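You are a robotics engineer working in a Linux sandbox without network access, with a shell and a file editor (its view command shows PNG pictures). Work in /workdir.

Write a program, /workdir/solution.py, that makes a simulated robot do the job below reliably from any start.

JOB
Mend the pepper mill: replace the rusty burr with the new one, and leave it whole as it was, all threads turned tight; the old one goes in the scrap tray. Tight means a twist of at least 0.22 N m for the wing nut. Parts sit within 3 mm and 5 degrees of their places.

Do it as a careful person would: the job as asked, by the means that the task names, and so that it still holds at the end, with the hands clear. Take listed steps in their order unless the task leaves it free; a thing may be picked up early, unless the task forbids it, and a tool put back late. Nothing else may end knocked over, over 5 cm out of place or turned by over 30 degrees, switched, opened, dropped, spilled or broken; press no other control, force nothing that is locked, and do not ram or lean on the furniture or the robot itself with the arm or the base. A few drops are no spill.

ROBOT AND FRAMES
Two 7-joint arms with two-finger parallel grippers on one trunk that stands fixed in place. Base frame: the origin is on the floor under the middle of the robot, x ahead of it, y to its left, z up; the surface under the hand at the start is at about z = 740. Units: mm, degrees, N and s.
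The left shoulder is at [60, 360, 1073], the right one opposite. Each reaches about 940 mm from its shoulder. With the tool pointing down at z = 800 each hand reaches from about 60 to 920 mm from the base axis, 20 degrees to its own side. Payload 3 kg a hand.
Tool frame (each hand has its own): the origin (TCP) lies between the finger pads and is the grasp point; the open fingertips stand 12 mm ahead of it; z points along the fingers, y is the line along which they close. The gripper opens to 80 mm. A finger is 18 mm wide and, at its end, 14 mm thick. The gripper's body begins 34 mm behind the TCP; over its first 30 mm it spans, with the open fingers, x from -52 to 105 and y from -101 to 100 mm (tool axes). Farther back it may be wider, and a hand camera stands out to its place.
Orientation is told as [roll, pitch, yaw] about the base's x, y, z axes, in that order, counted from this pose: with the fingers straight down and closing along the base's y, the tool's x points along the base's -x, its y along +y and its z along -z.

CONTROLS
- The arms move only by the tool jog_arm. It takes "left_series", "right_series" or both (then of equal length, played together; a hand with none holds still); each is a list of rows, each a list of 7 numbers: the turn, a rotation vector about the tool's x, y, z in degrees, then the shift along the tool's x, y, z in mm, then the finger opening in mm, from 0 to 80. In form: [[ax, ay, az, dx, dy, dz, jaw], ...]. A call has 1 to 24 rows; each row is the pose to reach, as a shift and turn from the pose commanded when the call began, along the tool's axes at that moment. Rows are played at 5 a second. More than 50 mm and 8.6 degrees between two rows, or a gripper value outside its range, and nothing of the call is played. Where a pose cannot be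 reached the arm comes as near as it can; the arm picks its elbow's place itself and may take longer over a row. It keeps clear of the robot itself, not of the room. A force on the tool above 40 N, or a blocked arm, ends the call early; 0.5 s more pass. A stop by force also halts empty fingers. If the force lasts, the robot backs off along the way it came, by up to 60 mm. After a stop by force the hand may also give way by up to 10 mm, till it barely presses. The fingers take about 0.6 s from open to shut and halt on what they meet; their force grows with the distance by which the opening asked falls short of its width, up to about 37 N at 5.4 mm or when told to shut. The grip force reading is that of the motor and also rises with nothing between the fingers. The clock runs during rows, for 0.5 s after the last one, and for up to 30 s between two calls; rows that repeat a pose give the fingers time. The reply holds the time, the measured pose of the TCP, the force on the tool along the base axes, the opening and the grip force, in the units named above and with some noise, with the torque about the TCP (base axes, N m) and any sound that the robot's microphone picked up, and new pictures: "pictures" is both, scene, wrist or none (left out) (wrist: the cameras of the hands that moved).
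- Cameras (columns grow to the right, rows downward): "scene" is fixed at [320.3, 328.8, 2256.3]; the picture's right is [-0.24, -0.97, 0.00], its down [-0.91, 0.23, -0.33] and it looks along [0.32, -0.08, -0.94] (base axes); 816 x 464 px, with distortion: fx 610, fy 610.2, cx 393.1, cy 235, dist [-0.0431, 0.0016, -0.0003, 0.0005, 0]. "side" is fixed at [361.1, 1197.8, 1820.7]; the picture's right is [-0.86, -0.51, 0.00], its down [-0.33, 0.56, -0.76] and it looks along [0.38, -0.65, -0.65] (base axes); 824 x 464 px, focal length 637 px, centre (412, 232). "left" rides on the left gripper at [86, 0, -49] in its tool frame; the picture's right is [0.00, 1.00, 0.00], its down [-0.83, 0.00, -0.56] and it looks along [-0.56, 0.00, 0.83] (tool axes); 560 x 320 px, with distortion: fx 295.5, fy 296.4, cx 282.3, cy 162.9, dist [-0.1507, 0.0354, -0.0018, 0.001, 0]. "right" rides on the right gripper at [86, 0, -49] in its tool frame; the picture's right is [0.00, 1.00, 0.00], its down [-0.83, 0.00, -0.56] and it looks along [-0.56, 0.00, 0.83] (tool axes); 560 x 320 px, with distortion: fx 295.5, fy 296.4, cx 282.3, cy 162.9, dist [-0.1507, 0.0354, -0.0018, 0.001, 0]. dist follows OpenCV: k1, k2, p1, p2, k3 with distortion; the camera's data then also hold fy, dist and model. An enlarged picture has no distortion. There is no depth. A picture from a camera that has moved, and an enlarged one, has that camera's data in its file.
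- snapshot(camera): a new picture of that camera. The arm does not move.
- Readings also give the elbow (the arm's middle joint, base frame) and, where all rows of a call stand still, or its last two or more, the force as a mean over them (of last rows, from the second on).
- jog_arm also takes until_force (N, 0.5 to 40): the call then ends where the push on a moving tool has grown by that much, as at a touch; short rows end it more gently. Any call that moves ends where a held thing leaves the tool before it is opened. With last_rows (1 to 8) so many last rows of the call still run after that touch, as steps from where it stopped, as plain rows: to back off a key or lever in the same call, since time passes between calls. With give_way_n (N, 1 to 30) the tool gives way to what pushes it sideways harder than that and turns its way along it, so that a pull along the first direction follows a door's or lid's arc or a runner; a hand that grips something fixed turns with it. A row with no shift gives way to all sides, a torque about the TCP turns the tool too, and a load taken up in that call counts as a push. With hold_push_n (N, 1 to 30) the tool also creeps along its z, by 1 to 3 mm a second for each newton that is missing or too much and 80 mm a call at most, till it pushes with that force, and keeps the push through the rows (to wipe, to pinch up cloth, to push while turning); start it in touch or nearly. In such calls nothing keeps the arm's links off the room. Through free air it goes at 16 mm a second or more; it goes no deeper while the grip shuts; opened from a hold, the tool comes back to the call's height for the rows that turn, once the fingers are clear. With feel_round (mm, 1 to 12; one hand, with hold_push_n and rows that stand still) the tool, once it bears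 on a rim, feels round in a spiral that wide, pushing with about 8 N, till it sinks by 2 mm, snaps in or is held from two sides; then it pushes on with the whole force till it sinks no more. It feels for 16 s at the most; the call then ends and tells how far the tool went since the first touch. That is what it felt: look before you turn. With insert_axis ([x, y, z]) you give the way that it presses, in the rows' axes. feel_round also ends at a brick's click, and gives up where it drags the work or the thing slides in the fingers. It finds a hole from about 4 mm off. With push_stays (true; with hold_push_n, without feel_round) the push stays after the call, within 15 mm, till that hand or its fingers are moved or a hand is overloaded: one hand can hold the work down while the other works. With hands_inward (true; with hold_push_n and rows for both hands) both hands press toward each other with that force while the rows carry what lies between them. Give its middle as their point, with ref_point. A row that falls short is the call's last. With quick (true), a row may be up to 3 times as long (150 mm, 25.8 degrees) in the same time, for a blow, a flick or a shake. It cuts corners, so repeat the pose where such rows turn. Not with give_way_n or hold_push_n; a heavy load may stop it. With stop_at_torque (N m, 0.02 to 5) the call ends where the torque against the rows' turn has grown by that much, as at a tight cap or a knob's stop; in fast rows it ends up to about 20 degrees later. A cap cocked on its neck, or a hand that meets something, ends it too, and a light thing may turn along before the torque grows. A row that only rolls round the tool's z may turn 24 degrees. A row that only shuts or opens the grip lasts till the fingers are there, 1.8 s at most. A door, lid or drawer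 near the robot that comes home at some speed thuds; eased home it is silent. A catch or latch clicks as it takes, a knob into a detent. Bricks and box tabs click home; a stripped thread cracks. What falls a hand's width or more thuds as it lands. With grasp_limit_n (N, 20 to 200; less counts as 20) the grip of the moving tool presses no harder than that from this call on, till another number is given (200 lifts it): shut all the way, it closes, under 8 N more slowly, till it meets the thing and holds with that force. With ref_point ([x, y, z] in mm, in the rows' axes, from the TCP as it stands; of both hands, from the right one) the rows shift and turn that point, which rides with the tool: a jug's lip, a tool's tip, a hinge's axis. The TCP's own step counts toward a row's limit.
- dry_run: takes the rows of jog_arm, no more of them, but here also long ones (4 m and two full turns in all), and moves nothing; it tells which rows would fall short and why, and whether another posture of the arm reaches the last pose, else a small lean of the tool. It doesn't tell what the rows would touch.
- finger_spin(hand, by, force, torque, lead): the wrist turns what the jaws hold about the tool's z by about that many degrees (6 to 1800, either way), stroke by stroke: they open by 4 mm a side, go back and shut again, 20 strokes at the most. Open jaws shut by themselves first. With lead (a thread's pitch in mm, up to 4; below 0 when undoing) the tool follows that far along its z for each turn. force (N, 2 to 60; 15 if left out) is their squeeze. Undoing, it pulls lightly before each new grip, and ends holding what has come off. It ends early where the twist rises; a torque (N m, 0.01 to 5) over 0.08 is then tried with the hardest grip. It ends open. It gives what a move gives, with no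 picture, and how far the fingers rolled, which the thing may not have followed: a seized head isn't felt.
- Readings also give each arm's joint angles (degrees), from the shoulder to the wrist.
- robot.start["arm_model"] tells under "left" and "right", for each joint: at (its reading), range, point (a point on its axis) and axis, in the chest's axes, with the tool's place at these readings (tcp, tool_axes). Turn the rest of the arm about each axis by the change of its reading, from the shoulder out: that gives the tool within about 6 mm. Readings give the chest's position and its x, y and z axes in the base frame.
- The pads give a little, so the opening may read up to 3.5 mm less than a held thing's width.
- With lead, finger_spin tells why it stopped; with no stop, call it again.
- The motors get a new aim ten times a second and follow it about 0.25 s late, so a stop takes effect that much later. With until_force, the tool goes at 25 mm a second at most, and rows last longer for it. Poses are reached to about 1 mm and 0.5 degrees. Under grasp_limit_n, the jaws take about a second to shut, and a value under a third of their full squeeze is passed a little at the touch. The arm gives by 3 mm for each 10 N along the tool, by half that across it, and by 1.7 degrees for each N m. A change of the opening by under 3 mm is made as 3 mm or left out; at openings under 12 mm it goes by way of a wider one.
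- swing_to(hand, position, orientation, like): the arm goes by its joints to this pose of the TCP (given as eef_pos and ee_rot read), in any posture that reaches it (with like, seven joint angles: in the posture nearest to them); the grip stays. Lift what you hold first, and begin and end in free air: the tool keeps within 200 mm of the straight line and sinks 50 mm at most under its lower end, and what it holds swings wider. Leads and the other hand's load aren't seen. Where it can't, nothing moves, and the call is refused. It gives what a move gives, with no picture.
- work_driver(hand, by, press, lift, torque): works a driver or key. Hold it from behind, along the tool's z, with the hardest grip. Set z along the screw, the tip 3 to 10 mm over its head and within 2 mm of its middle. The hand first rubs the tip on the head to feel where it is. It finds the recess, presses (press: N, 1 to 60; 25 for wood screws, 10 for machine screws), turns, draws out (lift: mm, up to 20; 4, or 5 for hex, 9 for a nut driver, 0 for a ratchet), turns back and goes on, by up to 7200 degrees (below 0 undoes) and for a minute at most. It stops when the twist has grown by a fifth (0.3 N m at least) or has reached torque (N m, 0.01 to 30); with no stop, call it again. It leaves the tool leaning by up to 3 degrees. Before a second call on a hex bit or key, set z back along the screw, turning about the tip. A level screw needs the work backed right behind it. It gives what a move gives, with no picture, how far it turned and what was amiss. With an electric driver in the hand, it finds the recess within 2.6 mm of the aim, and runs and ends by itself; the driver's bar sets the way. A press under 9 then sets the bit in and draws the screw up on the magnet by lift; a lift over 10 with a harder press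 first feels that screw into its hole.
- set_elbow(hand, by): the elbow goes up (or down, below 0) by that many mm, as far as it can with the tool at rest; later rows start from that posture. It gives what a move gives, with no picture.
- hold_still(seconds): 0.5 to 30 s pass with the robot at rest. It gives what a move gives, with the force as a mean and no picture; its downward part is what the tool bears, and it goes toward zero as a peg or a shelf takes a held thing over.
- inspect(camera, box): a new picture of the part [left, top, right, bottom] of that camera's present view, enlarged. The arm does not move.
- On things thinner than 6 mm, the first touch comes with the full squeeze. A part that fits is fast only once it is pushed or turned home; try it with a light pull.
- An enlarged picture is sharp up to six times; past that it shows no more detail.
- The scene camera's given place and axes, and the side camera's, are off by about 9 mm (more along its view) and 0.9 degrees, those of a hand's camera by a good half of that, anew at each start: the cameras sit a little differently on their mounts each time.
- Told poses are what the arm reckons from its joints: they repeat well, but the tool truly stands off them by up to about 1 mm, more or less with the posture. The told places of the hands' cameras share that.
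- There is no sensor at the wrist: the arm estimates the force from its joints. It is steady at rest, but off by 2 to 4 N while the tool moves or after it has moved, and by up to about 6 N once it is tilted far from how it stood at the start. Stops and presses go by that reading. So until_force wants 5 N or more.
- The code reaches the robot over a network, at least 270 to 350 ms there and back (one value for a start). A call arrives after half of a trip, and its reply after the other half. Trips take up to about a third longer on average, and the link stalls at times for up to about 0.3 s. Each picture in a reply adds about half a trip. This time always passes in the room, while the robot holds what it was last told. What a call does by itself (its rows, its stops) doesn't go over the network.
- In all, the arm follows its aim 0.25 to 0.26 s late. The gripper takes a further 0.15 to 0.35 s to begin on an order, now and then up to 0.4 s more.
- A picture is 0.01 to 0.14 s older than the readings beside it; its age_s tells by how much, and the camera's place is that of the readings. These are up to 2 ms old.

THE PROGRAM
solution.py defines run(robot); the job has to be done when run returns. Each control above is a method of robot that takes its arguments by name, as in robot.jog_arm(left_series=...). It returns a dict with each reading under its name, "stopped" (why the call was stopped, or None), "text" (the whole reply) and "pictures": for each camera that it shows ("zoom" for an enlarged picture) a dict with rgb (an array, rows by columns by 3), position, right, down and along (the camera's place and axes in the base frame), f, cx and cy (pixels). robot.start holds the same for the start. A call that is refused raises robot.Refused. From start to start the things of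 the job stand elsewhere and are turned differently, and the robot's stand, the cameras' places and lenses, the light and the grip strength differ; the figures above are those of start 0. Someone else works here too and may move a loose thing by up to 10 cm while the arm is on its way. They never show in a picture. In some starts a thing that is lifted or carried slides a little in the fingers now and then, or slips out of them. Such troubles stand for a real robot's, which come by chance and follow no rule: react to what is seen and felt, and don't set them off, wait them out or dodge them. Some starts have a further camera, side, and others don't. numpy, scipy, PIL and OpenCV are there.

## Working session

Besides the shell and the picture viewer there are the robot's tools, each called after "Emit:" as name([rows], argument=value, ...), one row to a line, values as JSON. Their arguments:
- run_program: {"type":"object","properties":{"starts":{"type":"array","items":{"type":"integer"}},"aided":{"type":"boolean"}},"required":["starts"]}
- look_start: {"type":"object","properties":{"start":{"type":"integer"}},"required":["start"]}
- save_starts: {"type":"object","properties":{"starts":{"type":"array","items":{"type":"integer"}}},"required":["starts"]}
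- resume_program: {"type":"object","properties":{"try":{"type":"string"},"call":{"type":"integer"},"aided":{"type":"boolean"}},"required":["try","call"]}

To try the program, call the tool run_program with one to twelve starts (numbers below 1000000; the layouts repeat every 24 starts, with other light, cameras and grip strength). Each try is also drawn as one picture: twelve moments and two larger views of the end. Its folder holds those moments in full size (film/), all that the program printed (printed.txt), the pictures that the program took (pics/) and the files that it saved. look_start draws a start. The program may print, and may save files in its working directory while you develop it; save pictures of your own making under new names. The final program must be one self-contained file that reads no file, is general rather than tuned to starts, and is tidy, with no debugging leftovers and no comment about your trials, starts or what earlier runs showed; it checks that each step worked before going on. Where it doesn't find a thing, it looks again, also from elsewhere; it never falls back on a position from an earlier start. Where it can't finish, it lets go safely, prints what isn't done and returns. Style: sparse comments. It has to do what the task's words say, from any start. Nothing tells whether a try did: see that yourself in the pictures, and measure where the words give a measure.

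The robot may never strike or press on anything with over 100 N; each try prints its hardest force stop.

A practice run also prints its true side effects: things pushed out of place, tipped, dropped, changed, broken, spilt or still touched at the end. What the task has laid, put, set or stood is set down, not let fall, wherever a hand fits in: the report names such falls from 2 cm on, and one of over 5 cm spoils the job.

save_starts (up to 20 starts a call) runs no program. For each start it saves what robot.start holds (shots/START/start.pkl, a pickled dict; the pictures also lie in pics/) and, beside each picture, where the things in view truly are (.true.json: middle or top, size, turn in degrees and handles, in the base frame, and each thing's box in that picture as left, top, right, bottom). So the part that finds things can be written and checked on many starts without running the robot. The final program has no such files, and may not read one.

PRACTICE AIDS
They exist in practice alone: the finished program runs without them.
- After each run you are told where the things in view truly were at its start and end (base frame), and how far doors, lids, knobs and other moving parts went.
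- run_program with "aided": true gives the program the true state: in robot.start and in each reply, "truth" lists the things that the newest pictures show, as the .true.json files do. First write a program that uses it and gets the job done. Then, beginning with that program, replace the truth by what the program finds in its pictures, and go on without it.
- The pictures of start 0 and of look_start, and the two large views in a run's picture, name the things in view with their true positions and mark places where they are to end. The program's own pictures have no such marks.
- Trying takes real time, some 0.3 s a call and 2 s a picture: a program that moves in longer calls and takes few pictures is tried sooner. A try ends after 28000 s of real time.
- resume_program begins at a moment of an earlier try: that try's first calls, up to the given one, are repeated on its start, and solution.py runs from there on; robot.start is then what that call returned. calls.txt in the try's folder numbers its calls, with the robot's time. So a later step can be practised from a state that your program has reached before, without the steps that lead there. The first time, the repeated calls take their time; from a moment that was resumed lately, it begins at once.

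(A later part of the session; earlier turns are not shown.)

View /tmp/m0.png

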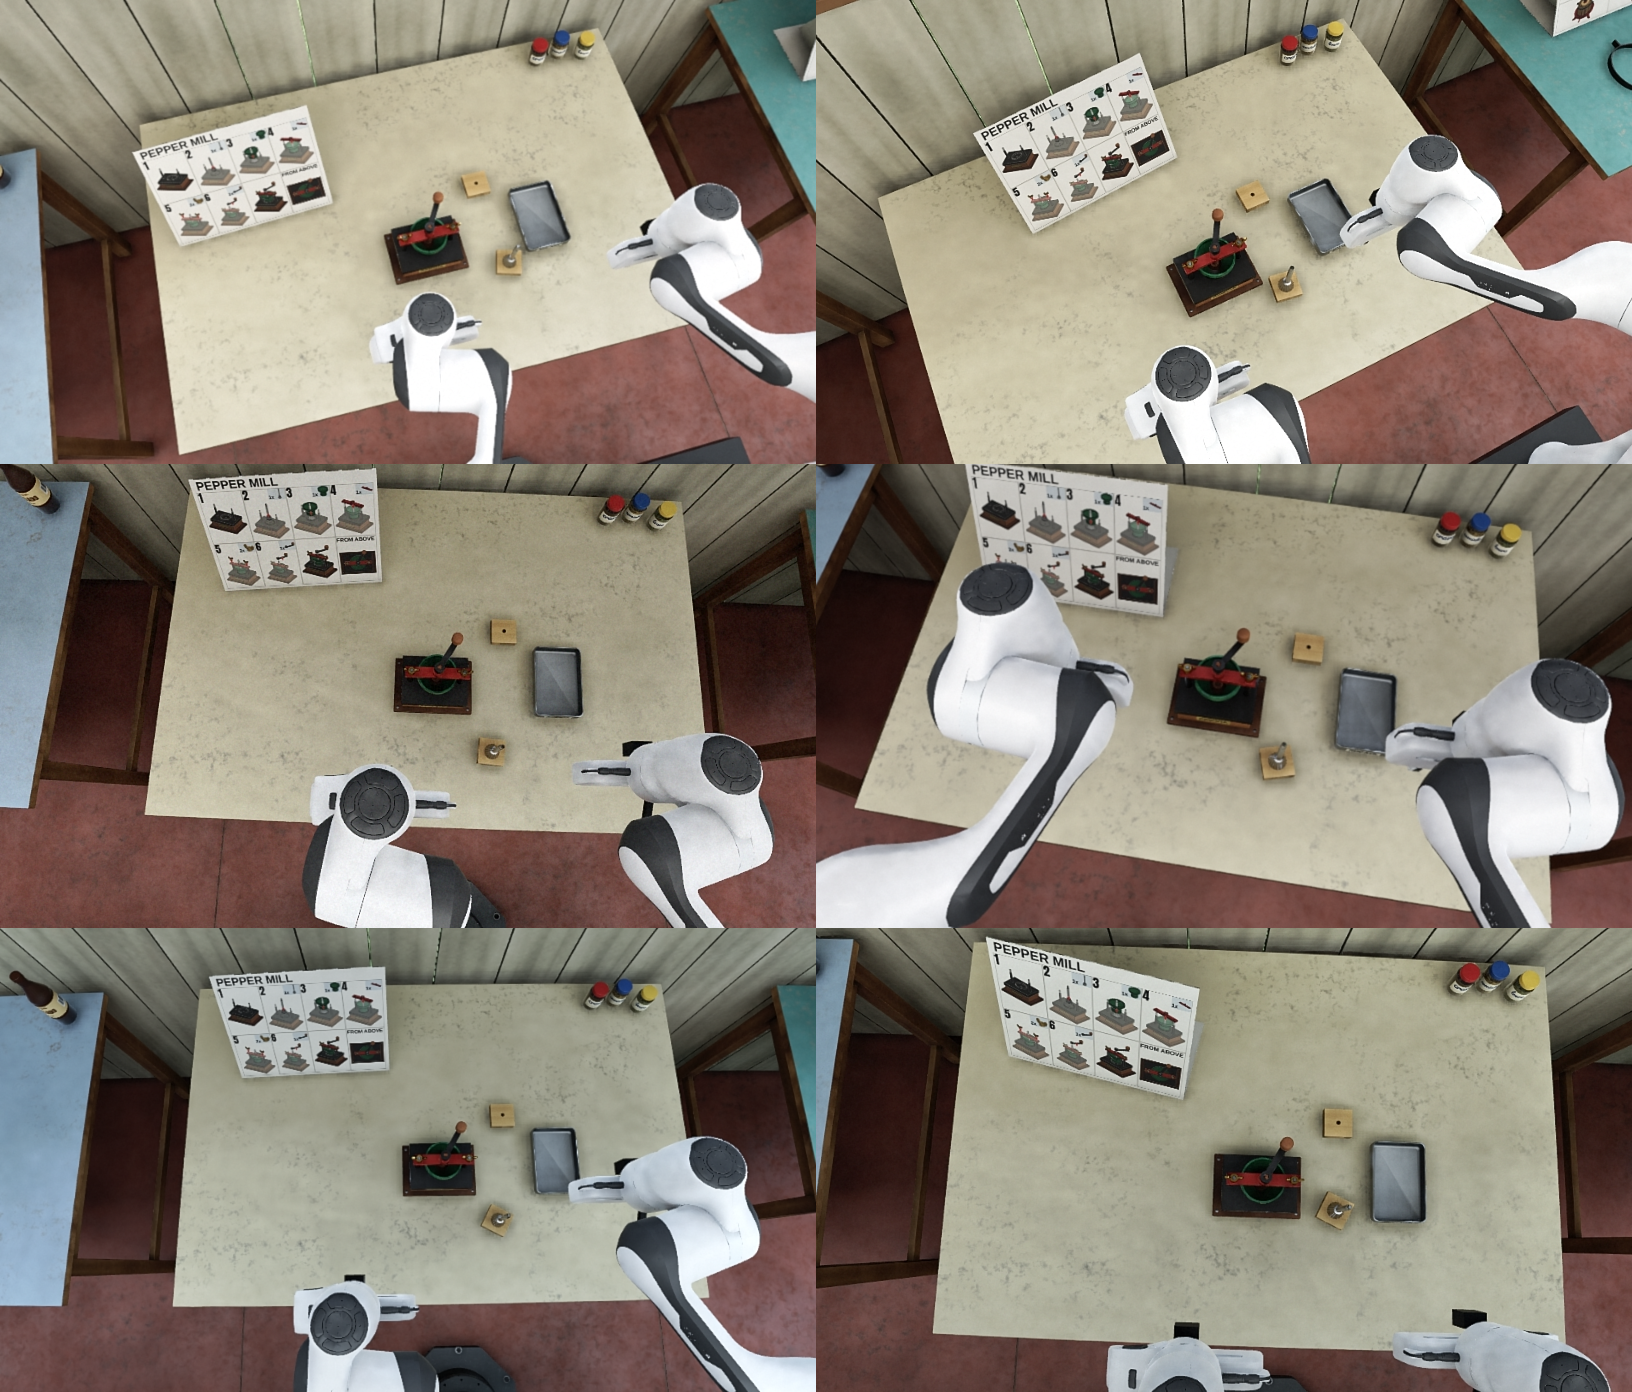

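```bash
mkdir -p /workdir/dev; cd /workdir; cat > dev/lib.py <<'E'
import numpy as np, cv2
from scipy.spatial.transform import Rotation as Rot

DOWN = np.diag([-1.0, 1.0, -1.0])

def rot_of(rpy):
    return Rot.from_euler("xyz", rpy, degrees=True).as_matrix() @ DOWN

def rpy_of(R):
    return Rot.from_matrix(R @ DOWN.T).as_euler("xyz", degrees=True)

class Arm:
    def __init__(s, robot, hand):
        s.r, s.h = robot, hand
        s.last = robot.start
        s.sync()
        s.jaw = 80.0 if s.last[hand+'_finger_gap']>78 else 0.0
    def sync(s):
        s.p = np.array(s.last[s.h + "_eef_pos"], float)
        s.R = rot_of(s.last[s.h + "_ee_rot"])
    def get(s,k): return np.array(s.last[s.h+'_'+k],float)
    def rows(s, p, R, jaw, step=40, astep=8):
        d = s.R.T @ (np.asarray(p) - s.p)
        rv = Rot.from_matrix(s.R.T @ R).as_rotvec(degrees=True)
        n = int(max(1, np.ceil(np.linalg.norm(d) / step), np.ceil(np.linalg.norm(rv) / astep)))
        return [[*map(float,rv * k / n), *map(float,d * k / n), float(jaw)] for k in range(1, n + 1)]
    def go(s, p, rpy=None, jaw=None, step=40, astep=8, hold=0, **kw):
        R = s.R if rpy is None else rot_of(rpy)
        if jaw is not None: s.jaw = jaw
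        while True:
            rows = s.rows(p, R, s.jaw, step, astep)
            more = len(rows)+hold > 24
            rows = rows[:20] if more else rows+[rows[-1]]*hold
            k2=dict(kw)
            if more: k2.pop('pictures',None)
            s.last = s.r.jog_arm(**{s.h + "_series": rows}, **k2)
            if s.last["stopped"]:
                print('STOP', s.last['stopped'])
                s.sync(); return s.last
            w = np.array(rows[-1])
            s.p = s.p + s.R @ w[3:6]
            s.R = s.R @ Rot.from_rotvec(w[:3], degrees=True).as_matrix()
            if not more: return s.last
    def dry(s, p, rpy):
        R=rot_of(rpy)
        d = s.R.T @ (np.asarray(p) - s.p)
        rv = Rot.from_matrix(s.R.T @ R).as_rotvec(degrees=True)
        return s.r.dry_run(**{s.h+'_series':[[*map(float,rv),*map(float,d),80.]]})
    def tell(s,tag=''):
        print(tag, 't',s.last['time_s'], s.get('eef_pos'), s.get('ee_rot'), 'F',s.get('contact_force'),'T',s.get('wrist_torque'),'gap',s.get('finger_gap'),s.get('grip_force'),'q',s.get('joint angles'), 'cmd',np.round(s.p,1))
E
cat dev/lib.py > solution.py; cat >> solution.py <<'E'

def run(robot):
    L=Arm(robot,'left'); R=Arm(robot,'right')
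    robot.inspect(camera='side',box=[160,160,380,420])
    robot.inspect(camera='scene',box=[130,100,340,250])
    robot.inspect(camera='side',box=[430,150,580,300])
    for arm,p,rpy in [(L,[800,120,960],[0,0,0]),(L,[800,120,1050],[0,0,0]),(L,[800,60,960],[0,0,0]),(L,[820,-195,800],[0,0,0]),(L,[780,-150,800],[0,0,0]),(L,[820,-195,900],[0,0,0]),(L,[900,-40,870],[0,0,0]),(L,[716,-80,950],[0,0,0]),(L,[788,-58,950],[0,0,0]),
        (R,[800,120,960],[0,0,0]),(R,[800,120,880],[0,0,0]),(R,[800,60,890],[0,0,0]),(R,[900,-40,870],[0,0,0]),(R,[820,-195,800],[0,0,0]),(R,[670,64,900],[0,0,0])]:
        try:
            o=arm.dry(p,rpy); print(arm.h,p,rpy,o['text'] if 'text' in o else o)
        except robot.Refused as e: print('refused',e)
    o=L.go([740,120,1000],[0,0,0],pictures='wrist'); print(o['text']); print(o.keys())
    robot.inspect(camera='left',box=[180,60,380,260])
    o=L.go([780,120,990],[0,0,0],pictures='wrist'); L.tell()
    o=L.go([690,120,900],[0,-25,0],pictures='wrist'); L.tell()
    robot.inspect(camera='left',box=[140,20,420,300])
    o=L.go([690,250,1000],[0,0,0]); L.tell()
    o=L.go([800,400,1000],[0,-10,0],pictures='wrist'); L.tell()
    o=R.go([690,-80,900],[0,0,0]) if False else None
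    o=R.go([640,-80,960],[0,0,0]); 
    o=R.go([640,-80,850],[0,-25,0],pictures='wrist'); R.tell()
    robot.inspect(camera='right',box=[140,20,420,300])
E
```

```text
(no output)
```

Emit:
run_program(starts=[0], aided=true)

```text
start 0: the program ran to its end; ended at 22 s after 28 calls; force stops 0; side effects: none; picture: runs/003_start0/film.png
truly, at the start (base frame, mm): burr middle [716.0, -80.0, 813.0], turned -107.0 degrees; green hopper middle [800.0, 120.0, 840.0], turned -90.0 degrees; red bridge middle [800.0, 120.0, 883.0], turned -90.0 degrees; crank middle [833.0, 101.0, 927.0], turned -30.0 degrees; wing nut middle [800.0, 180.0, 892.0], turned -90.0 degrees; wing nut middle [800.0, 60.0, 892.0], turned -90.0 degrees; rusty burr middle [800.0, 120.0, 861.0], turned -90.0 degrees; scrap tray top [820.0, -195.0, 744.0], turned -90.0 degrees; spindle block middle [716.0, -80.0, 750.0], turned -107.0 degrees; scrap tray middle [820.0, -195.0, 754.0], turned -90.0 degrees
truly, at the end (base frame, mm): burr middle [716.0, -80.0, 813.0], turned -107.0 degrees; green hopper middle [800.0, 120.0, 840.0], turned -90.0 degrees; red bridge middle [800.0, 120.0, 883.0], turned -90.0 degrees; crank middle [833.0, 101.0, 927.0], turned -30.0 degrees; wing nut middle [800.0, 180.0, 892.0], turned -90.0 degrees; wing nut middle [800.0, 60.0, 892.0], turned -90.0 degrees; rusty burr middle [800.0, 120.0, 861.0], turned -90.0 degrees; scrap tray top [820.0, -195.0, 744.0], turned -90.0 degrees; spindle block middle [716.0, -80.0, 750.0], turned -107.0 degrees; scrap tray middle [820.0, -195.0, 754.0], turned -90.0 degrees; spindle block middle [950.0, -60.0, 750.0], turned -90.0 degrees; leaflet middle [1077.0, 543.0, 873.0], turned -87.0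 degrees
00, 60, 890] [0, 0, 0] right hand would fall short: row 1 (row 1: the arm is stretched; short by 57.0 mm and 0.0 degrees; no clear posture reaches the last pose from here)
right [900, -40, 870] [0, 0, 0] right hand would fall short: row 1 (row 1: the arm is stretched; short by 111.0 mm and 0.0 degrees; no clear posture reaches the last pose from here)
right [820, -195, 800] [0, 0, 0] every row is in reach
right [670, 64, 900] [0, 0, 0] every row is in reach
time_s: 8.7
left_eef_pos: [739.0, 119.6, 1000.9]
left_ee_rot: [0.0, 0.2, 0.0]
left_contact_force: [-0.3, 0.1, -0.7]
left_wrist_torque: [-0.05, -0.18, 0.01]
left_finger_gap: 79.9
left_grip_force: 0.1
left_joint angles: [12.7, 35.2, 9.1, 78.5, -5.6, 67.0, 22.4]
left_elbow: [299.9, 292.9, 1284.0]
right_eef_pos: [570.2, -263.9, 1099.7]
right_ee_rot: [0.0, 0.0, 0.0]
right_contact_force: [-0.4, -1.1, 0.5]
right_wrist_torque: [0.1, -0.18, -0.06]
right_finger_gap: 79.9
right_grip_force: 0.0
right_joint angles: [5.6, -6.1, 4.9, 121.3, 0.6, 64.7, 10.2]
right_elbow: [107.1, -348.0, 1395.9]
left joints allow a turn about the tool's z of: [250.0, -100.0]
chest position: [-0.3, 0.1, 1072.9]
chest axes: [[1.0, -0.0001, 0.0004], [0.0001, 1.0, 0.0], [-0.0004, 0.0, 1.0]]
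dict_keys(['stopped', 'text', 'time_s', 'left_eef_pos', 'left_ee_rot', 'left_contact_force', 'left_wrist_torque', 'left_finger_gap', 'left_grip_force', 'left_joint angles', 'left_elbow', 'right_eef_pos', 'right_ee_rot', 'right_contact_force', 'right_wrist_torque', 'right_finger_gap', 'right_grip_force', 'right_joint angles', 'right_elbow', "left joints allow a turn about the tool's z of", 'chest position', 'chest axes', 'truth', 'pictures'])
 t 10.6 [780.2 119.6 990.9] [-0.1  0.1  0. ] F [-1.3  1.   0. ] T [-0.15 -0.07 -0.05] gap 79.9 0.0 q [13.2 45.1  8.4 63.3 -6.1 72.1 21. ] cmd [780. 120. 990.]
 t 12.5 [689.6 120.4 900.4] [ -0.1 -25.    0.2] F [ 0.7  0.8 -2.1] T [ 0.04 -0.09  0.1 ] gap 79.9 0.1 q [ 24.   27.3  -4.2 115.4 -25.7  15.3  44.3] cmd [690. 120. 900.]
 t 15.1 [ 689.4  249.7 1000.1] [-0.1  0.  -0.2] F [ 0.2 -0.4 -1. ] T [ 0.2  -0.02 -0.07] gap 79.9 0.0 q [  3.3  19.5   7.4 103.1  -2.8  57.5  11.5] cmd [ 690.  250. 1000.]
 t 16.9 [800.1 400.  999.8] [-0.2 -9.7  0.1] F [ 0.7  0.1 -1.3] T [ 0.01 -0.03 -0.16] gap 79.9 0.0 q [-6.  33.1  3.5 84.5 -1.5 52.9 -2.3] cmd [ 800.  400. 1000.]
 t 21.1 [640.2 -80.5 850.2] [ -0.1 -25.    0. ] F [ 0.8 -1.6 -0.2] T [0.3  0.07 0.09] gap 79.9 0.1 q [ 33.6  30.2 -10.  119.4 -34.8  10.   59.2] cmd [640. -80. 850.]
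```

```bash
cd /workdir/runs/003_start0; ls . pics; head -16 printed.txt; cat calls.txt | cut -c1-200 | head -40
```

```text
.:
calls.txt
film
film.png
pics
printed.txt
solution.py

pics:
000_left.json
000_left.png
000_right.json
000_right.png
000_scene.json
000_scene.png
000_side.json
000_side.png
001_zoom.json
001_zoom.png
002_zoom.json
002_zoom.png
003_zoom.json
003_zoom.png
020_left.json
020_left.png
021_zoom.json
021_zoom.png
022_left.json
022_left.png
024_left.json
024_left.png
025_zoom.json
025_zoom.png
027_left.json
027_left.png
030_right.json
030_right.png
031_zoom.json
031_zoom.png
left [800, 120, 960] [0, 0, 0] every row is in reach
left [800, 120, 1050] [0, 0, 0] every row is in reach
left [800, 60, 960] [0, 0, 0] every row is in reach
left [820, -195, 800] [0, 0, 0] left hand would fall short: row 1 (row 1: the arm is stretched; short by 161.0 mm and 0.0 degrees; no clear posture reaches the last pose from here)
left [780, -150, 800] [0, 0, 0] left hand would fall short: row 1 (row 1: the arm is stretched; short by 94.0 mm and 0.0 degrees; no clear posture reaches the last pose from here)
left [820, -195, 900] [0, 0, 0] left hand would fall short: row 1 (row 1: the arm is stretched; short by 155.0 mm and 0.0 degrees; no clear posture reaches the last pose from here)
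left [900, -40, 870] [0, 0, 0] left hand would fall short: row 1 (row 1: the arm is stretched; short by 139.0 mm and 0.0 degrees; no clear posture reaches the last pose from here)
left [716, -80, 950] [0, 0, 0] every row is in reach
left [788, -58, 950] [0, 0, 0] left hand would fall short: row 1 (row 1: the arm is stretched; short by 41.0 mm and 0.0 degrees; no clear posture reaches the last pose from here; it does with the tool turned by [-21.0, -21.0, 0.0] degrees about the base axes)
right [800, 120, 960] [0, 0, 0] right hand would fall short: row 1 (row 1: the arm is stretched; short by 100.0 mm and 0.0 degrees; no clear posture reaches the last pose from here)
right [800, 120, 880] [0, 0, 0] right hand would fall short: row 1 (row 1: the arm is stretched; short by 96.0 mm and 0.0 degrees; no clear posture reaches the last pose from here)
right [800, 60, 890] [0, 0, 0] right hand would fall short: row 1 (row 1: the arm is stretched; short by 57.0 mm and 0.0 degrees; no clear posture reaches the last pose from here)
right [900, -40, 870] [0, 0, 0] right hand would fall short: row 1 (row 1: the arm is stretched; short by 111.0 mm and 0.0 degrees; no clear posture reaches the last pose from here)
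right [820, -195, 800] [0, 0, 0] every row is in reach
right [670, 64, 900] [0, 0, 0] every row is in reach
time_s: 8.7
1 0.2 s inspect
2 0.7 s inspect
3 1.2 s inspect
4 1.8 s dry_run
5 2.1 s dry_run
6 2.5 s dry_run
7 2.8 s dry_run
8 3.1 s dry_run
9 3.5 s dry_run
10 3.8 s dry_run
11 4.1 s dry_run
12 4.4 s dry_run
13 4.8 s dry_run
14 5.1 s dry_run
15 5.5 s dry_run
16 5.8 s dry_run
17 6.1 s dry_run
18 6.5 s dry_run
19 8.7 s jog_arm
20 9.2 s inspect
21 10.6 s jog_arm
22 12.5 s jog_arm
23 13.0 s inspect
24 15.1 s jog_arm
25 16.9 s jog_arm
26 19.4 s jog_arm
27 21.1 s jog_arm
28 21.6 s inspect
```

View /workdir/runs/003_start0/pics/001_zoom.png

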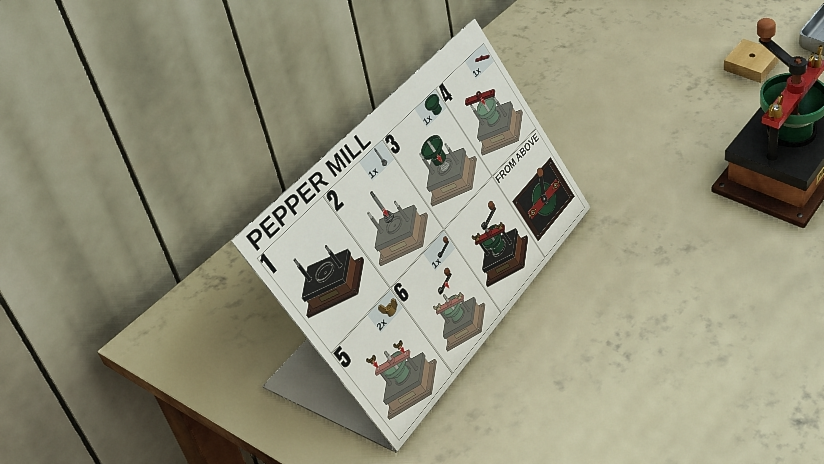

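View /workdir/runs/003_start0/pics/002_zoom.png

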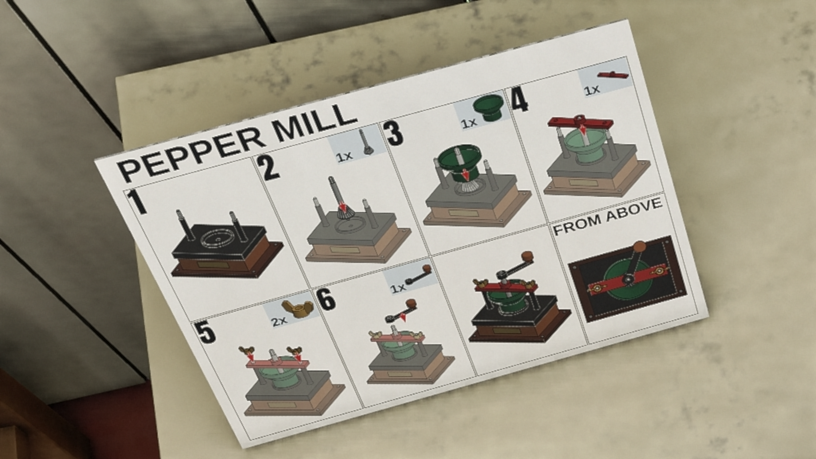

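View /workdir/runs/003_start0/pics/003_zoom.png

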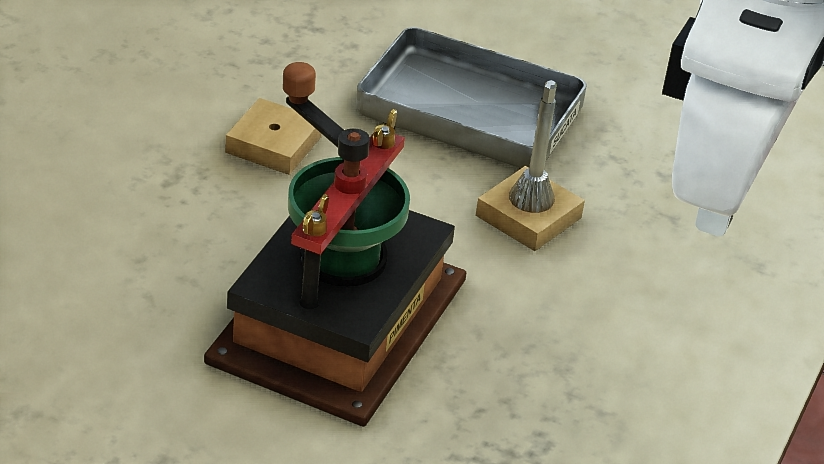

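View /workdir/runs/003_start0/pics/021_zoom.png

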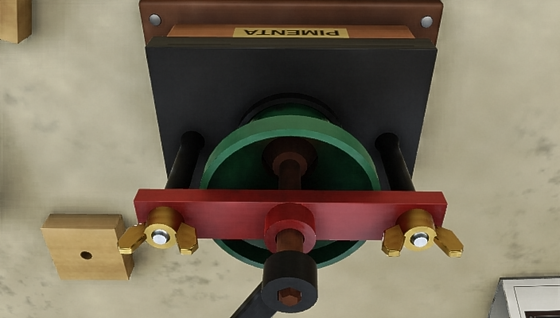

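View /workdir/runs/003_start0/pics/025_zoom.png

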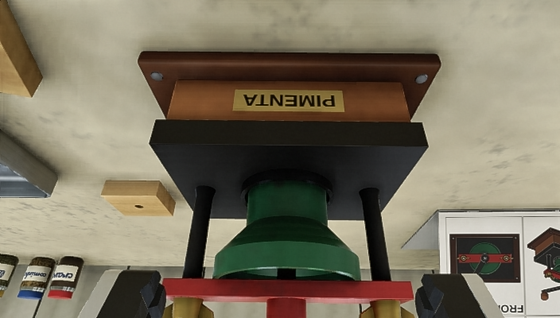

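View /workdir/runs/003_start0/pics/031_zoom.png

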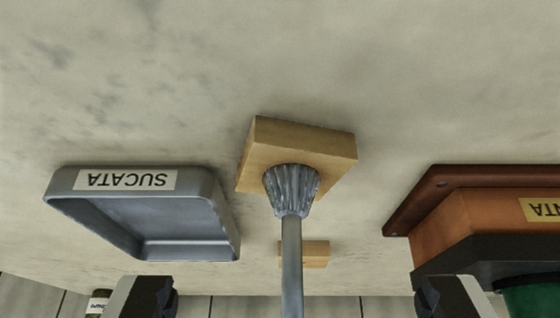

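Emit:
save_starts(starts=[24,25,101,202,1003,5004,77777,123456])

```text
shots/24: start.pkl, pics/000_scene.true.json, pics/000_right.true.json, pics/000_left.true.json, pics/000_side.true.json
shots/25: start.pkl, pics/000_scene.true.json, pics/000_right.true.json, pics/000_left.true.json, pics/000_side.true.json
shots/101: start.pkl, pics/000_scene.true.json, pics/000_right.true.json, pics/000_left.true.json, pics/000_side.true.json
shots/202: start.pkl, pics/000_scene.true.json, pics/000_right.true.json, pics/000_left.true.json, pics/000_side.true.json
shots/1003: start.pkl, pics/000_scene.true.json, pics/000_right.true.json, pics/000_left.true.json, pics/000_side.true.json
shots/5004: start.pkl, pics/000_scene.true.json, pics/000_right.true.json, pics/000_left.true.json, pics/000_side.true.json
shots/77777: start.pkl, pics/000_scene.true.json, pics/000_right.true.json, pics/000_left.true.json, pics/000_side.true.json
shots/123456: start.pkl, pics/000_scene.true.json, pics/000_right.true.json, pics/000_left.true.json, pics/000_side.true.json
```

```bash
cd /workdir; python3 - <<'E'
import json,pickle
for i in [24, 25, 101, 202, 1003, 5004, 77777, 123456]:
    t=json.load(open(f'shots/{i}/pics/000_scene.true.json'))['things']
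    s=pickle.load(open(f'shots/{i}/start.pkl','rb'))
    print('==',i,i%24,s['left_eef_pos'],list(s['pictures']),s['pictures']['left']['f'],s['pictures']['left']['dist'],s['pictures']['scene']['f'],s['chest position'],[(a['name'],a.get('centre',a.get('top')),a['yaw']) for a in t if a['name'] in('burr','crank')])
E
cat dev/lib.py > solution.py; cat >> solution.py <<'E'

def tr(o,names=None):
    for t in o.get('truth',[]):
        if names is None or t['name'] in names: print('    ',t)
def run(robot):
    L=Arm(robot,'left'); R=Arm(robot,'right')
    # close looks
    o=L.go([790,120,985],[0,0,0],hold=2,pictures='wrist'); L.tell()
    o=L.go([800,120,960],[0,0,-30],hold=2,pictures='wrist'); L.tell()
    robot.inspect(camera='left',box=[140,140,420,300])
    o=L.go([800,120,925],[0,0,-30],jaw=45,step=10,hold=2,pictures='wrist'); L.tell()
    o=L.go([800,120,925],[0,0,-30],jaw=0,hold=4,pictures='wrist'); L.tell('grip'); print(o['text'])
    robot.inspect(camera='side',box=[450,160,520,240])
    o=L.go([800,120,960],[0,0,-30],step=5,hold=2,pictures='wrist'); L.tell('lift'); tr(o)
    robot.inspect(camera='side',box=[450,140,520,220])
    o=L.go([700,420,960],[0,0,-30],hold=2); L.tell('lift');
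    o=L.go([700,420,780],[0,0,-30],hold=2,pictures='wrist'); L.tell('low'); tr(o,['crank'])
    o=L.go([700,420,745],[0,0,-30],step=3,until_force=6,pictures='wrist'); L.tell('down'); tr(o,['crank']); print(o['text'])
    o=L.go(L.p,jaw=45,hold=4,pictures='wrist'); L.tell('open'); tr(o,['crank'])
    o=L.go(L.p+[0,0,60],hold=1,pictures='wrist'); L.tell('up'); tr(o,['crank'])
    o=L.go([700,420,970],[0,0,0])
    o=L.go([790,180,970],[0,0,0],hold=2,pictures='wrist'); L.tell()
    o=L.go([800,180,935],[0,0,90],hold=2,pictures='wrist'); L.tell()
    robot.inspect(camera='left',box=[180,140,380,260])
    o=L.go([800,180,898],[0,0,90],jaw=40,step=5,hold=2,until_force=10,pictures='wrist'); L.tell()
    o=L.go([800,180,898],[0,0,90],jaw=0,hold=4,pictures='wrist'); L.tell('grip')
    robot.inspect(camera='side',box=[440,180,510,250])
E
```

```text
== 24 0 [576.1, 342.4, 1169.5] ['scene', 'right', 'left', 'side'] 295.5 [-0.1507  0.0354 -0.0018  0.001   0.    ] 610.0 [0.0, 0.2, 1073.1] [('burr', [716.0, -80.0, 813.0], -107.0), ('crank', [833.0, 101.0, 927.0], -30.0)]
== 25 1 [585.9, 273.6, 1129.7] ['scene', 'right', 'left', 'side'] 295.5 [-0.1507  0.0354 -0.0018  0.001   0.    ] 610.0 [-0.0, -0.2, 1072.9] [('burr', [701.0, -22.0, 813.0], -99.0), ('crank', [833.0, 101.0, 927.0], -30.0)]
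== 101 5 [634.4, 258.8, 1186.5] ['scene', 'right', 'left', 'side'] 295.5 [-0.1507  0.0354 -0.0018  0.001   0.    ] 610.0 [0.1, -0.0, 1073.1] [('burr', [751.0, -54.0, 813.0], -115.0), ('crank', [833.0, 101.0, 927.0], -30.0)]
== 202 10 [618.8, 272.9, 1182.8] ['scene', 'right', 'left', 'side'] 295.5 [-0.1507  0.0354 -0.0018  0.001   0.    ] 610.0 [-0.2, 0.0, 1073.0] [('burr', [643.0, -37.0, 813.0], -74.0), ('crank', [833.0, 101.0, 927.0], -30.0)]
== 1003 19 [550.7, 287.6, 1181.4] ['scene', 'right', 'left', 'side'] 295.5 [-0.1507  0.0354 -0.0018  0.001   0.    ] 610.0 [-0.0, -0.0, 1073.0] [('burr', [642.0, -38.0, 813.0], -126.0), ('crank', [833.0, 101.0, 927.0], -30.0)]
== 5004 12 [605.5, 337.9, 1087.4] ['scene', 'right', 'left', 'side'] 295.5 [-0.1507  0.0354 -0.0018  0.001   0.    ] 407.3 [-0.1, 0.0, 1073.0] [('burr', [788.0, -50.0, 813.0], -59.0), ('crank', [833.0, 101.0, 927.0], -30.0)]
== 77777 17 [567.7, 365.4, 1152.2] ['scene', 'right', 'left', 'side'] 295.5 [-0.1507  0.0354 -0.0018  0.001   0.    ] 597.3 [0.1, -0.2, 1073.0] [('burr', [666.0, 15.0, 813.0], -66.0), ('crank', [833.0, 101.0, 927.0], -30.0)]
== 123456 0 [597.1, 286.2, 1163.9] ['scene', 'right', 'left', 'side'] 295.5 [-0.1507  0.0354 -0.0018  0.001   0.    ] 610.0 [-0.1, 0.0, 1072.8] [('burr', [716.0, -80.0, 813.0], -107.0), ('crank', [833.0, 101.0, 927.0], -30.0)]
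```

Emit:
run_program(starts=[0], aided=true)

```text
start 0: the program ran to its end; ended at 42 s after 20 calls; force stops 0; side effects: mill nut0 is still touched; picture: runs/005_start0/film.png
truly, at the start (base frame, mm): burr middle [716.0, -80.0, 813.0], turned -107.0 degrees; green hopper middle [800.0, 120.0, 840.0], turned -90.0 degrees; red bridge middle [800.0, 120.0, 883.0], turned -90.0 degrees; crank middle [833.0, 101.0, 927.0], turned -30.0 degrees; wing nut middle [800.0, 180.0, 892.0], turned -90.0 degrees; wing nut middle [800.0, 60.0, 892.0], turned -90.0 degrees; rusty burr middle [800.0, 120.0, 861.0], turned -90.0 degrees; scrap tray top [820.0, -195.0, 744.0], turned -90.0 degrees; spindle block middle [716.0, -80.0, 750.0], turned -107.0 degrees; scrap tray middle [820.0, -195.0, 754.0], turned -90.0 degrees
truly, at the end (base frame, mm): burr middle [716.0, -80.0, 813.0], turned -107.0 degrees; green hopper middle [800.0, 120.0, 840.0], turned -90.0 degrees; red bridge middle [800.0, 120.0, 883.0], turned -90.0 degrees; crank middle [734.0, 401.0, 757.0], turned -30.0 degrees; wing nut middle [800.0, 180.0, 892.0], turned -90.0 degrees; wing nut middle [800.0, 60.0, 892.0], turned -90.0 degrees; rusty burr middle [799.0, 120.0, 861.0], turned -90.0 degrees; scrap tray top [820.0, -195.0, 744.0], turned -90.0 degrees; spindle block middle [716.0, -80.0, 750.0], turned -107.0 degrees; spindle block middle [950.0, -60.0, 750.0], turned -90.0 degrees; scrap tray middle [820.0, -195.0, 754.0], turned -90.0 degrees
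wn t 22.7 [700. 420. 753.] [  0.   -0.3 -29.9] F [ 0.6  0.9 -0.2] T [-0.14  0.24  0.3 ] gap 23.7 36.9 q [-11.2  44.6   5.8 103.4  -7.4  32.  -30.6] cmd [700. 420. 753.]
     {'name': 'crank', 'centre': [734.0, 401.0, 757.0], 'size': [97.0, 25.0, 34.0], 'yaw': -30.0, 'tilt': 0, 'foot_top_z': [740.0, 774.0]}
time_s: 22.7
left_eef_pos: [700.0, 420.0, 753.0]
left_ee_rot: [0.0, -0.3, -29.9]
left_contact_force: [0.6, 0.9, -0.2]
left_wrist_torque: [-0.14, 0.24, 0.3]
left_finger_gap: 23.7
left_grip_force: 36.9
left_joint angles: [-11.2, 44.6, 5.8, 103.4, -7.4, 32.0, -30.6]
left_elbow: [337.2, 405.9, 1240.1]
right_eef_pos: [570.5, -263.9, 1099.3]
right_ee_rot: [0.0, 0.0, 0.0]
right_contact_force: [0.0, -0.4, 0.5]
right_wrist_torque: [0.15, -0.13, 0.03]
right_finger_gap: 79.9
right_grip_force: 0.2
right_joint angles: [5.5, -6.0, 4.9, 121.3, 0.6, 64.7, 10.2]
right_elbow: [107.9, -347.8, 1395.9]
left joints allow a turn about the tool's z of: [210.0, -180.0]
chest position: [0.1, 0.1, 1072.9]
chest axes: [[1.0, 0.0, 0.0], [0.0, 1.0, 0.0], [0.0, 0.0, 1.0]]
stopped in row 12 (left hand): the force on the tool changed by as much as was asked; the commanded pose now lies on the row's line, as far along as the tool got
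open t 25.1 [700.1 419.9 753. ] [ -0.1   0.1 -29.9] F [ 1.3  0.2 -1.3] T [-0.01  0.3   0.26] gap 44.8 0.1 q [-11.   44.7   5.7 103.   -7.4  32.8 -30.5] cmd [700. 420. 753.]
     {'name': 'crank', 'centre': [734.0, 401.0, 757.0], 'size': [97.0, 25.0, 34.0], 'yaw': -30.0, 'tilt': 0, 'foot_top_z': [740.0, 774.0]}
up t 26.7 [700.6 419.9 812.9] [ -0.1   0.1 -29.9] F [-0.2 -0.3 -0.8] T [ 0.06 -0.02  0.04] gap 44.8 0.0 q [-11.7  37.5   6.7 105.3  -6.6  37.8 -31.1] cmd [700. 420. 813.]
     {'name': 'crank', 'centre': [734.0, 401.0, 757.0], 'size': [97.0, 25.0, 34.0], 'yaw': -30.0, 'tilt': 0, 'foot_top_z': [740.0, 774.0]}
 t 31.2 [789.7 179.1 968.6] [ 0.2  0.2 -0.2] F [-1.   0.6  0.1] T [-0.02 -0.05  0.04] gap 44.8 0.1 q [10.  43.8  6.  68.5 -4.6 68.1 15.9] cmd [790. 180. 970.]
 t 35.1 [800.4 179.8 933.7] [ 0.5 -0.1 89.9] F [-0.2  1.4  0.1] T [-0.22 -0.11  0.13] gap 44.8 0.1 q [ 19.3  48.7  -8.8  65.3   7.2  66.9 100.4] cmd [800. 180. 935.]
 t 38.6 [800.1 179.2 897.2] [ 0.5 -0.1 89.8] F [ 0.5 -0.4  0. ] T [0.18 0.13 0.13] gap 40.0 0.1 q [ 19.3  51.1  -8.6  66.7   7.5  63.2 100.2] cmd [800. 180. 898.]
grip t 41.0 [800.  179.3 897.2] [ 0.5 -0.1 89.9] F [-2.  -0.3  1. ] T [0.16 0.13 0.09] gap 15.5 37.5 q [ 19.3  51.   -8.6  66.8   7.5  63.2 100.2] cmd [800. 180. 898.]
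```

```bash
cd /workdir; cat > dev/mont.py <<'E'
import sys,glob,os
from PIL import Image,ImageDraw
# usage: mont.py out cols scale files...
out,cols,sc=sys.argv[1],int(sys.argv[2]),float(sys.argv[3])
fs=sys.argv[4:]
ims=[Image.open(f).convert('RGB') for f in fs]
w,h=int(560*sc),int(320*sc)
W=Image.new('RGB',(w*cols,h*((len(ims)+cols-1)//cols)))
for i,(f,im) in enumerate(zip(fs,ims)):
    k=min(w/im.width,h/im.height); im=im.resize((int(im.width*k),int(im.height*k)),Image.LANCZOS)
    d=ImageDraw.Draw(im); d.rectangle([0,0,110,12],fill='black'); d.text((2,0),os.path.basename(f)[:-4],fill='yellow')
    W.paste(im,((i%cols)*w,(i//cols)*h))
W.save(out)
E
cd runs/005_start0; grep -E "^(\w*) t |^ t " printed.txt | head -8 | cut -c1-220; python3 ../../dev/mont.py /tmp/a.png 3 1 $(ls pics/*.png | grep -v 000_ | head -18)
```

```text
 t 2.7 [790.1 120.3 985.1] [0.  0.1 0. ] F [ 0.2  0.3 -1.6] T [0.02 0.14 0.19] gap 79.9 0.0 q [13.6 48.   7.9 59.  -6.1 73.5 20.6] cmd [790. 120. 985.]
 t 4.9 [799.7 119.8 959.7] [  0.    0.2 -30. ] F [ 0.5  0.3 -0.4] T [0.01 0.06 0.09] gap 79.9 0.0 q [11.4 52.3 12.  55.6 -9.9 73.1 -8.2] cmd [800. 120. 960.]
 t 7.7 [799.9 120.  925.4] [  0.    0.2 -29.9] F [ 0.5 -1.1 -1. ] T [ 0.17  0.13 -0.16] gap 45.1 0.0 q [ 11.4  53.9  11.7  57.9 -10.1  69.2  -8. ] cmd [800. 120. 925.]
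grip t 10.1 [799.8 119.9 925.4] [  0.    0.2 -29.9] F [ 0.4 -1.3 -0.9] T [ 0.16  0.15 -0.15] gap 23.7 36.7 q [ 11.4  53.9  11.7  57.9 -10.1  69.2  -8. ] cmd [800. 120. 925.]
lift t 13.4 [799.7 120.2 960.3] [  0.    0.2 -29.9] F [ 0.4  0.5 -2.3] T [0.14 0.05 0.  ] gap 23.7 37.1 q [11.5 52.3 11.8 55.5 -9.7 73.3 -8.3] cmd [800. 120. 960.]
lift t 17.0 [700.2 420.2 960.1] [  0.    0.2 -29.9] F [-0.3  0.2 -1.9] T [ 0.06  0.08 -0.06] gap 23.7 37.2 q [-13.   23.1   8.5 104.   -4.3  53.4 -32.6] cmd [700. 420. 960.]
low t 19.3 [700.  420.4 780.1] [  0.1   0.  -29.9] F [ 0.   1.2 -1.2] T [0.03 0.04 0.08] gap 23.7 37.5 q [-11.3  41.2   6.1 104.5  -7.1  34.5 -30.7] cmd [700. 420. 780.]
down t 22.7 [700. 420. 753.] [  0.   -0.3 -29.9] F [ 0.6  0.9 -0.2] T [-0.14  0.24  0.3 ] gap 23.7 36.9 q [-11.2  44.6   5.8 103.4  -7.4  32.  -30.6] cmd [700. 420. 753.]
```

View /tmp/a.png

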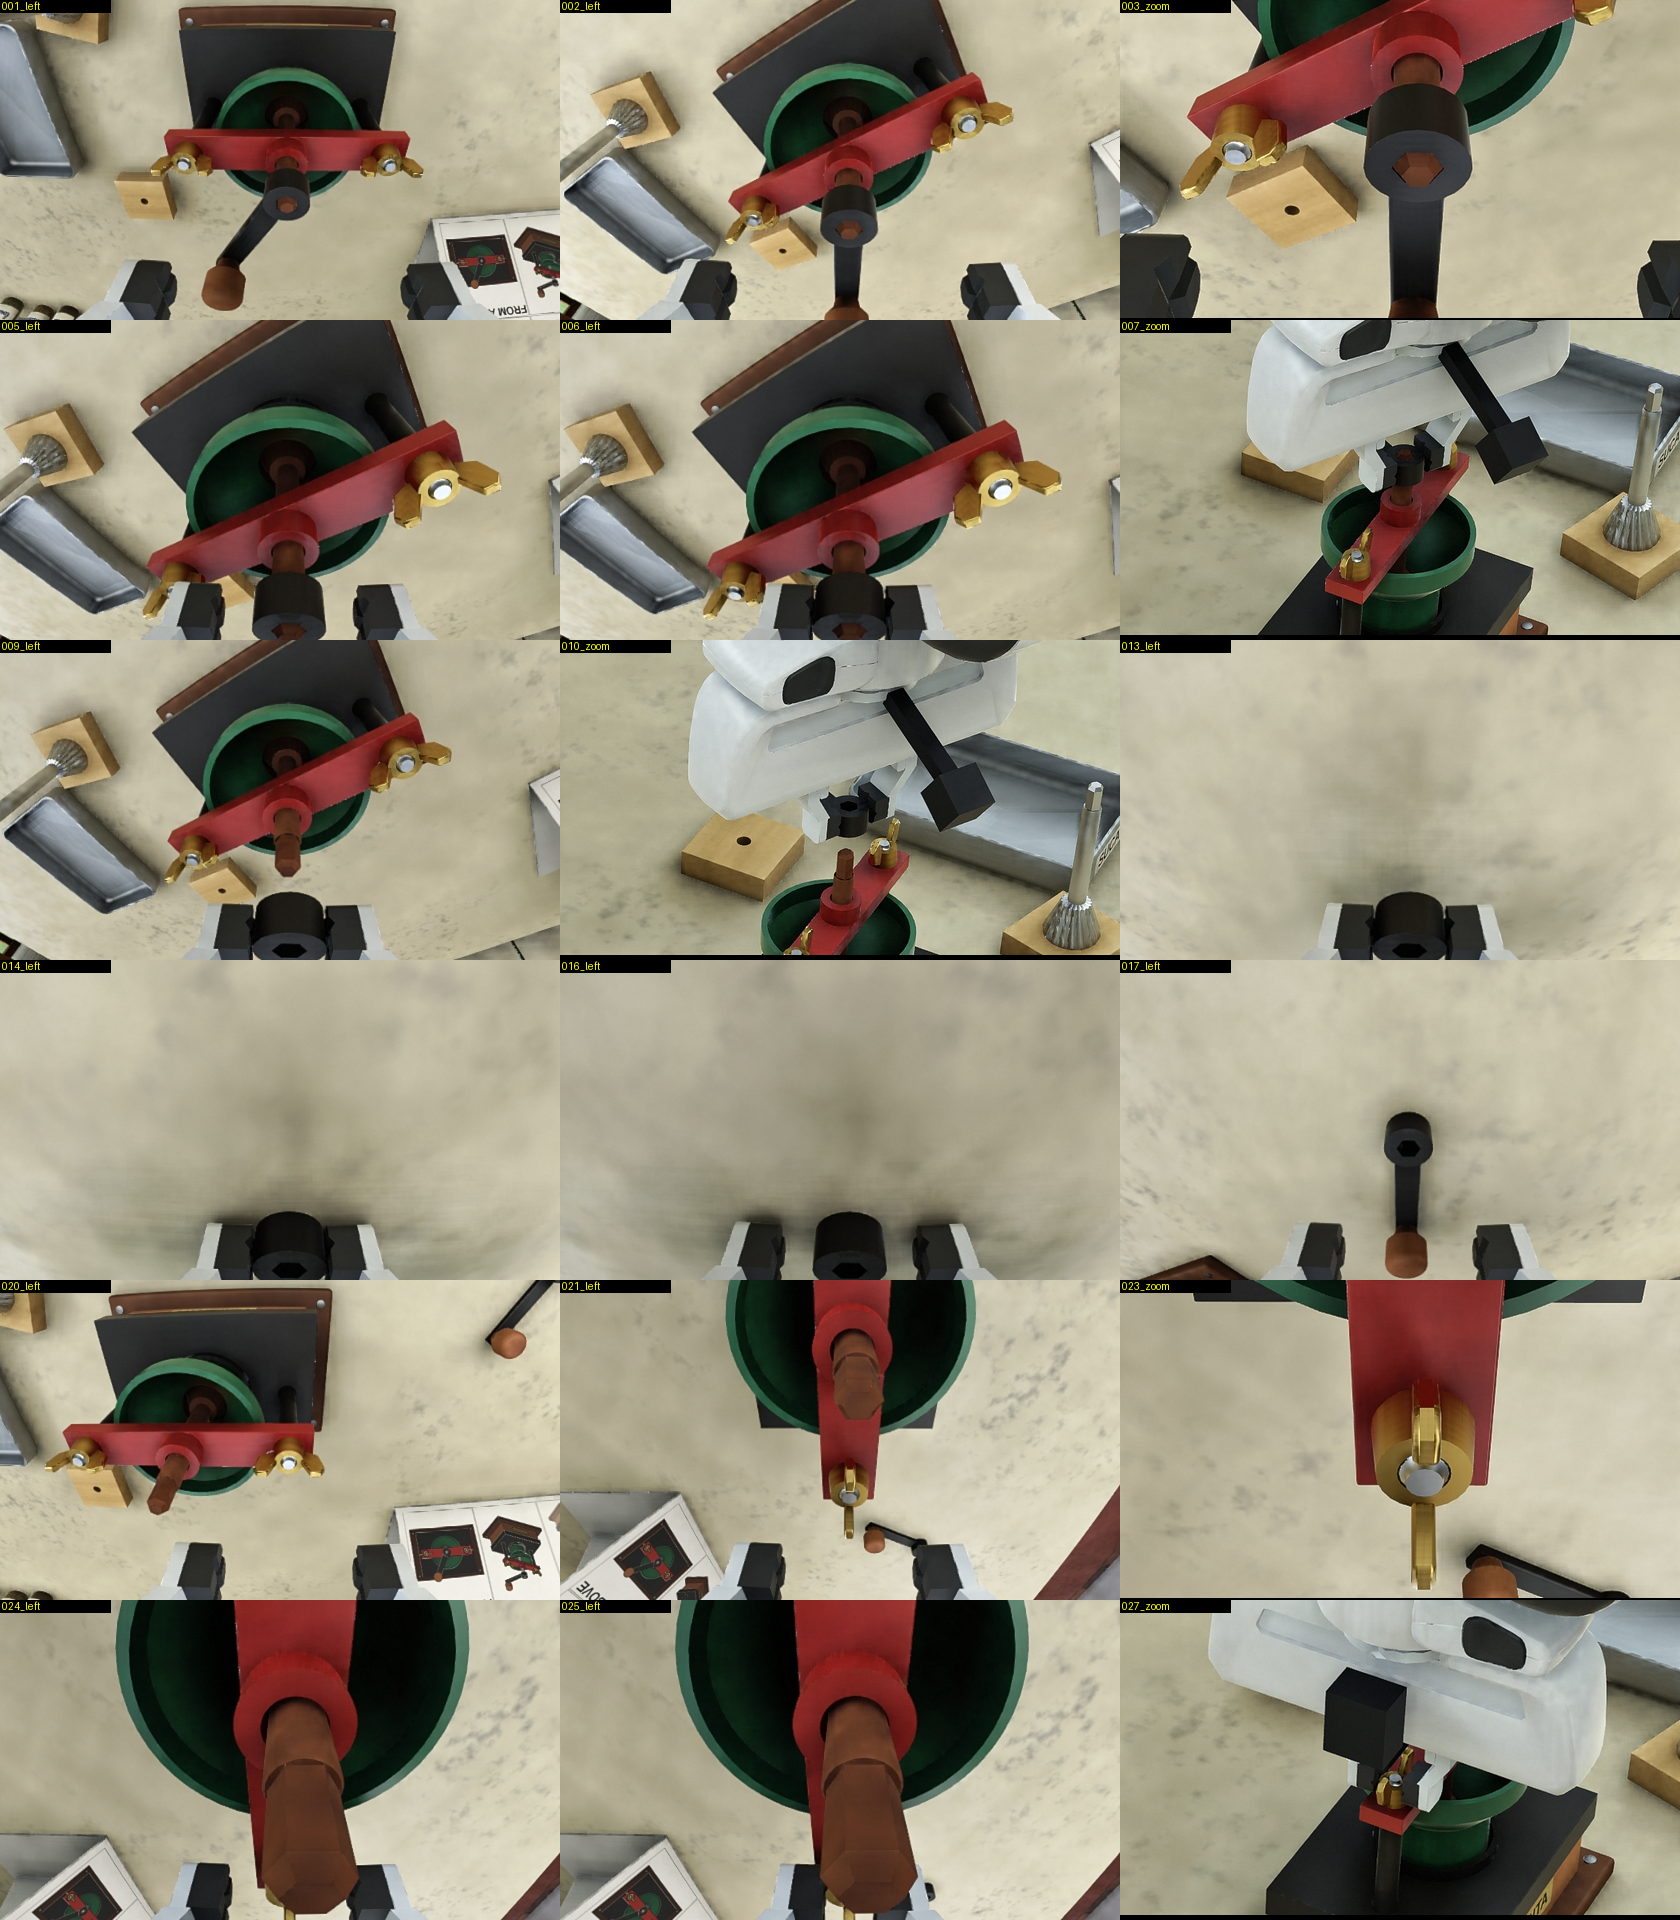

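```bash
cd /workdir; cat dev/lib.py > solution.py; cat >> solution.py <<'E'

def tr(o,names=None):
    for t in o.get('truth',[]):
        if names is None or t['name'] in names:
            if t['name']=='wing nut' and t['centre'][1]<100: continue
            print('    ',t['centre'],t['yaw'],t['tilt'],t['foot_top_z'])
def run(robot):
    L=Arm(robot,'left'); R=Arm(robot,'right')
    L.jaw=0
    for k in range(8):
        o=robot.jog_arm(left_series=[[0,0,-5,0,0,0,0]]*3,pictures='scene' if k%2 else 'none'); L.last=o; L.tell('turn'); tr(o,['wing nut'])
    for k in range(4):
        o=robot.finger_spin(hand='left',by=-360,force=30,lead=-1.25); L.last=o; L.tell('spin'); print(o['text'].split('chest axes')[1][55:]); 
        o=robot.inspect(camera='side',box=[440,180,510,250]);tr(o,['wing nut'])
E
```

```text
(no output)
```

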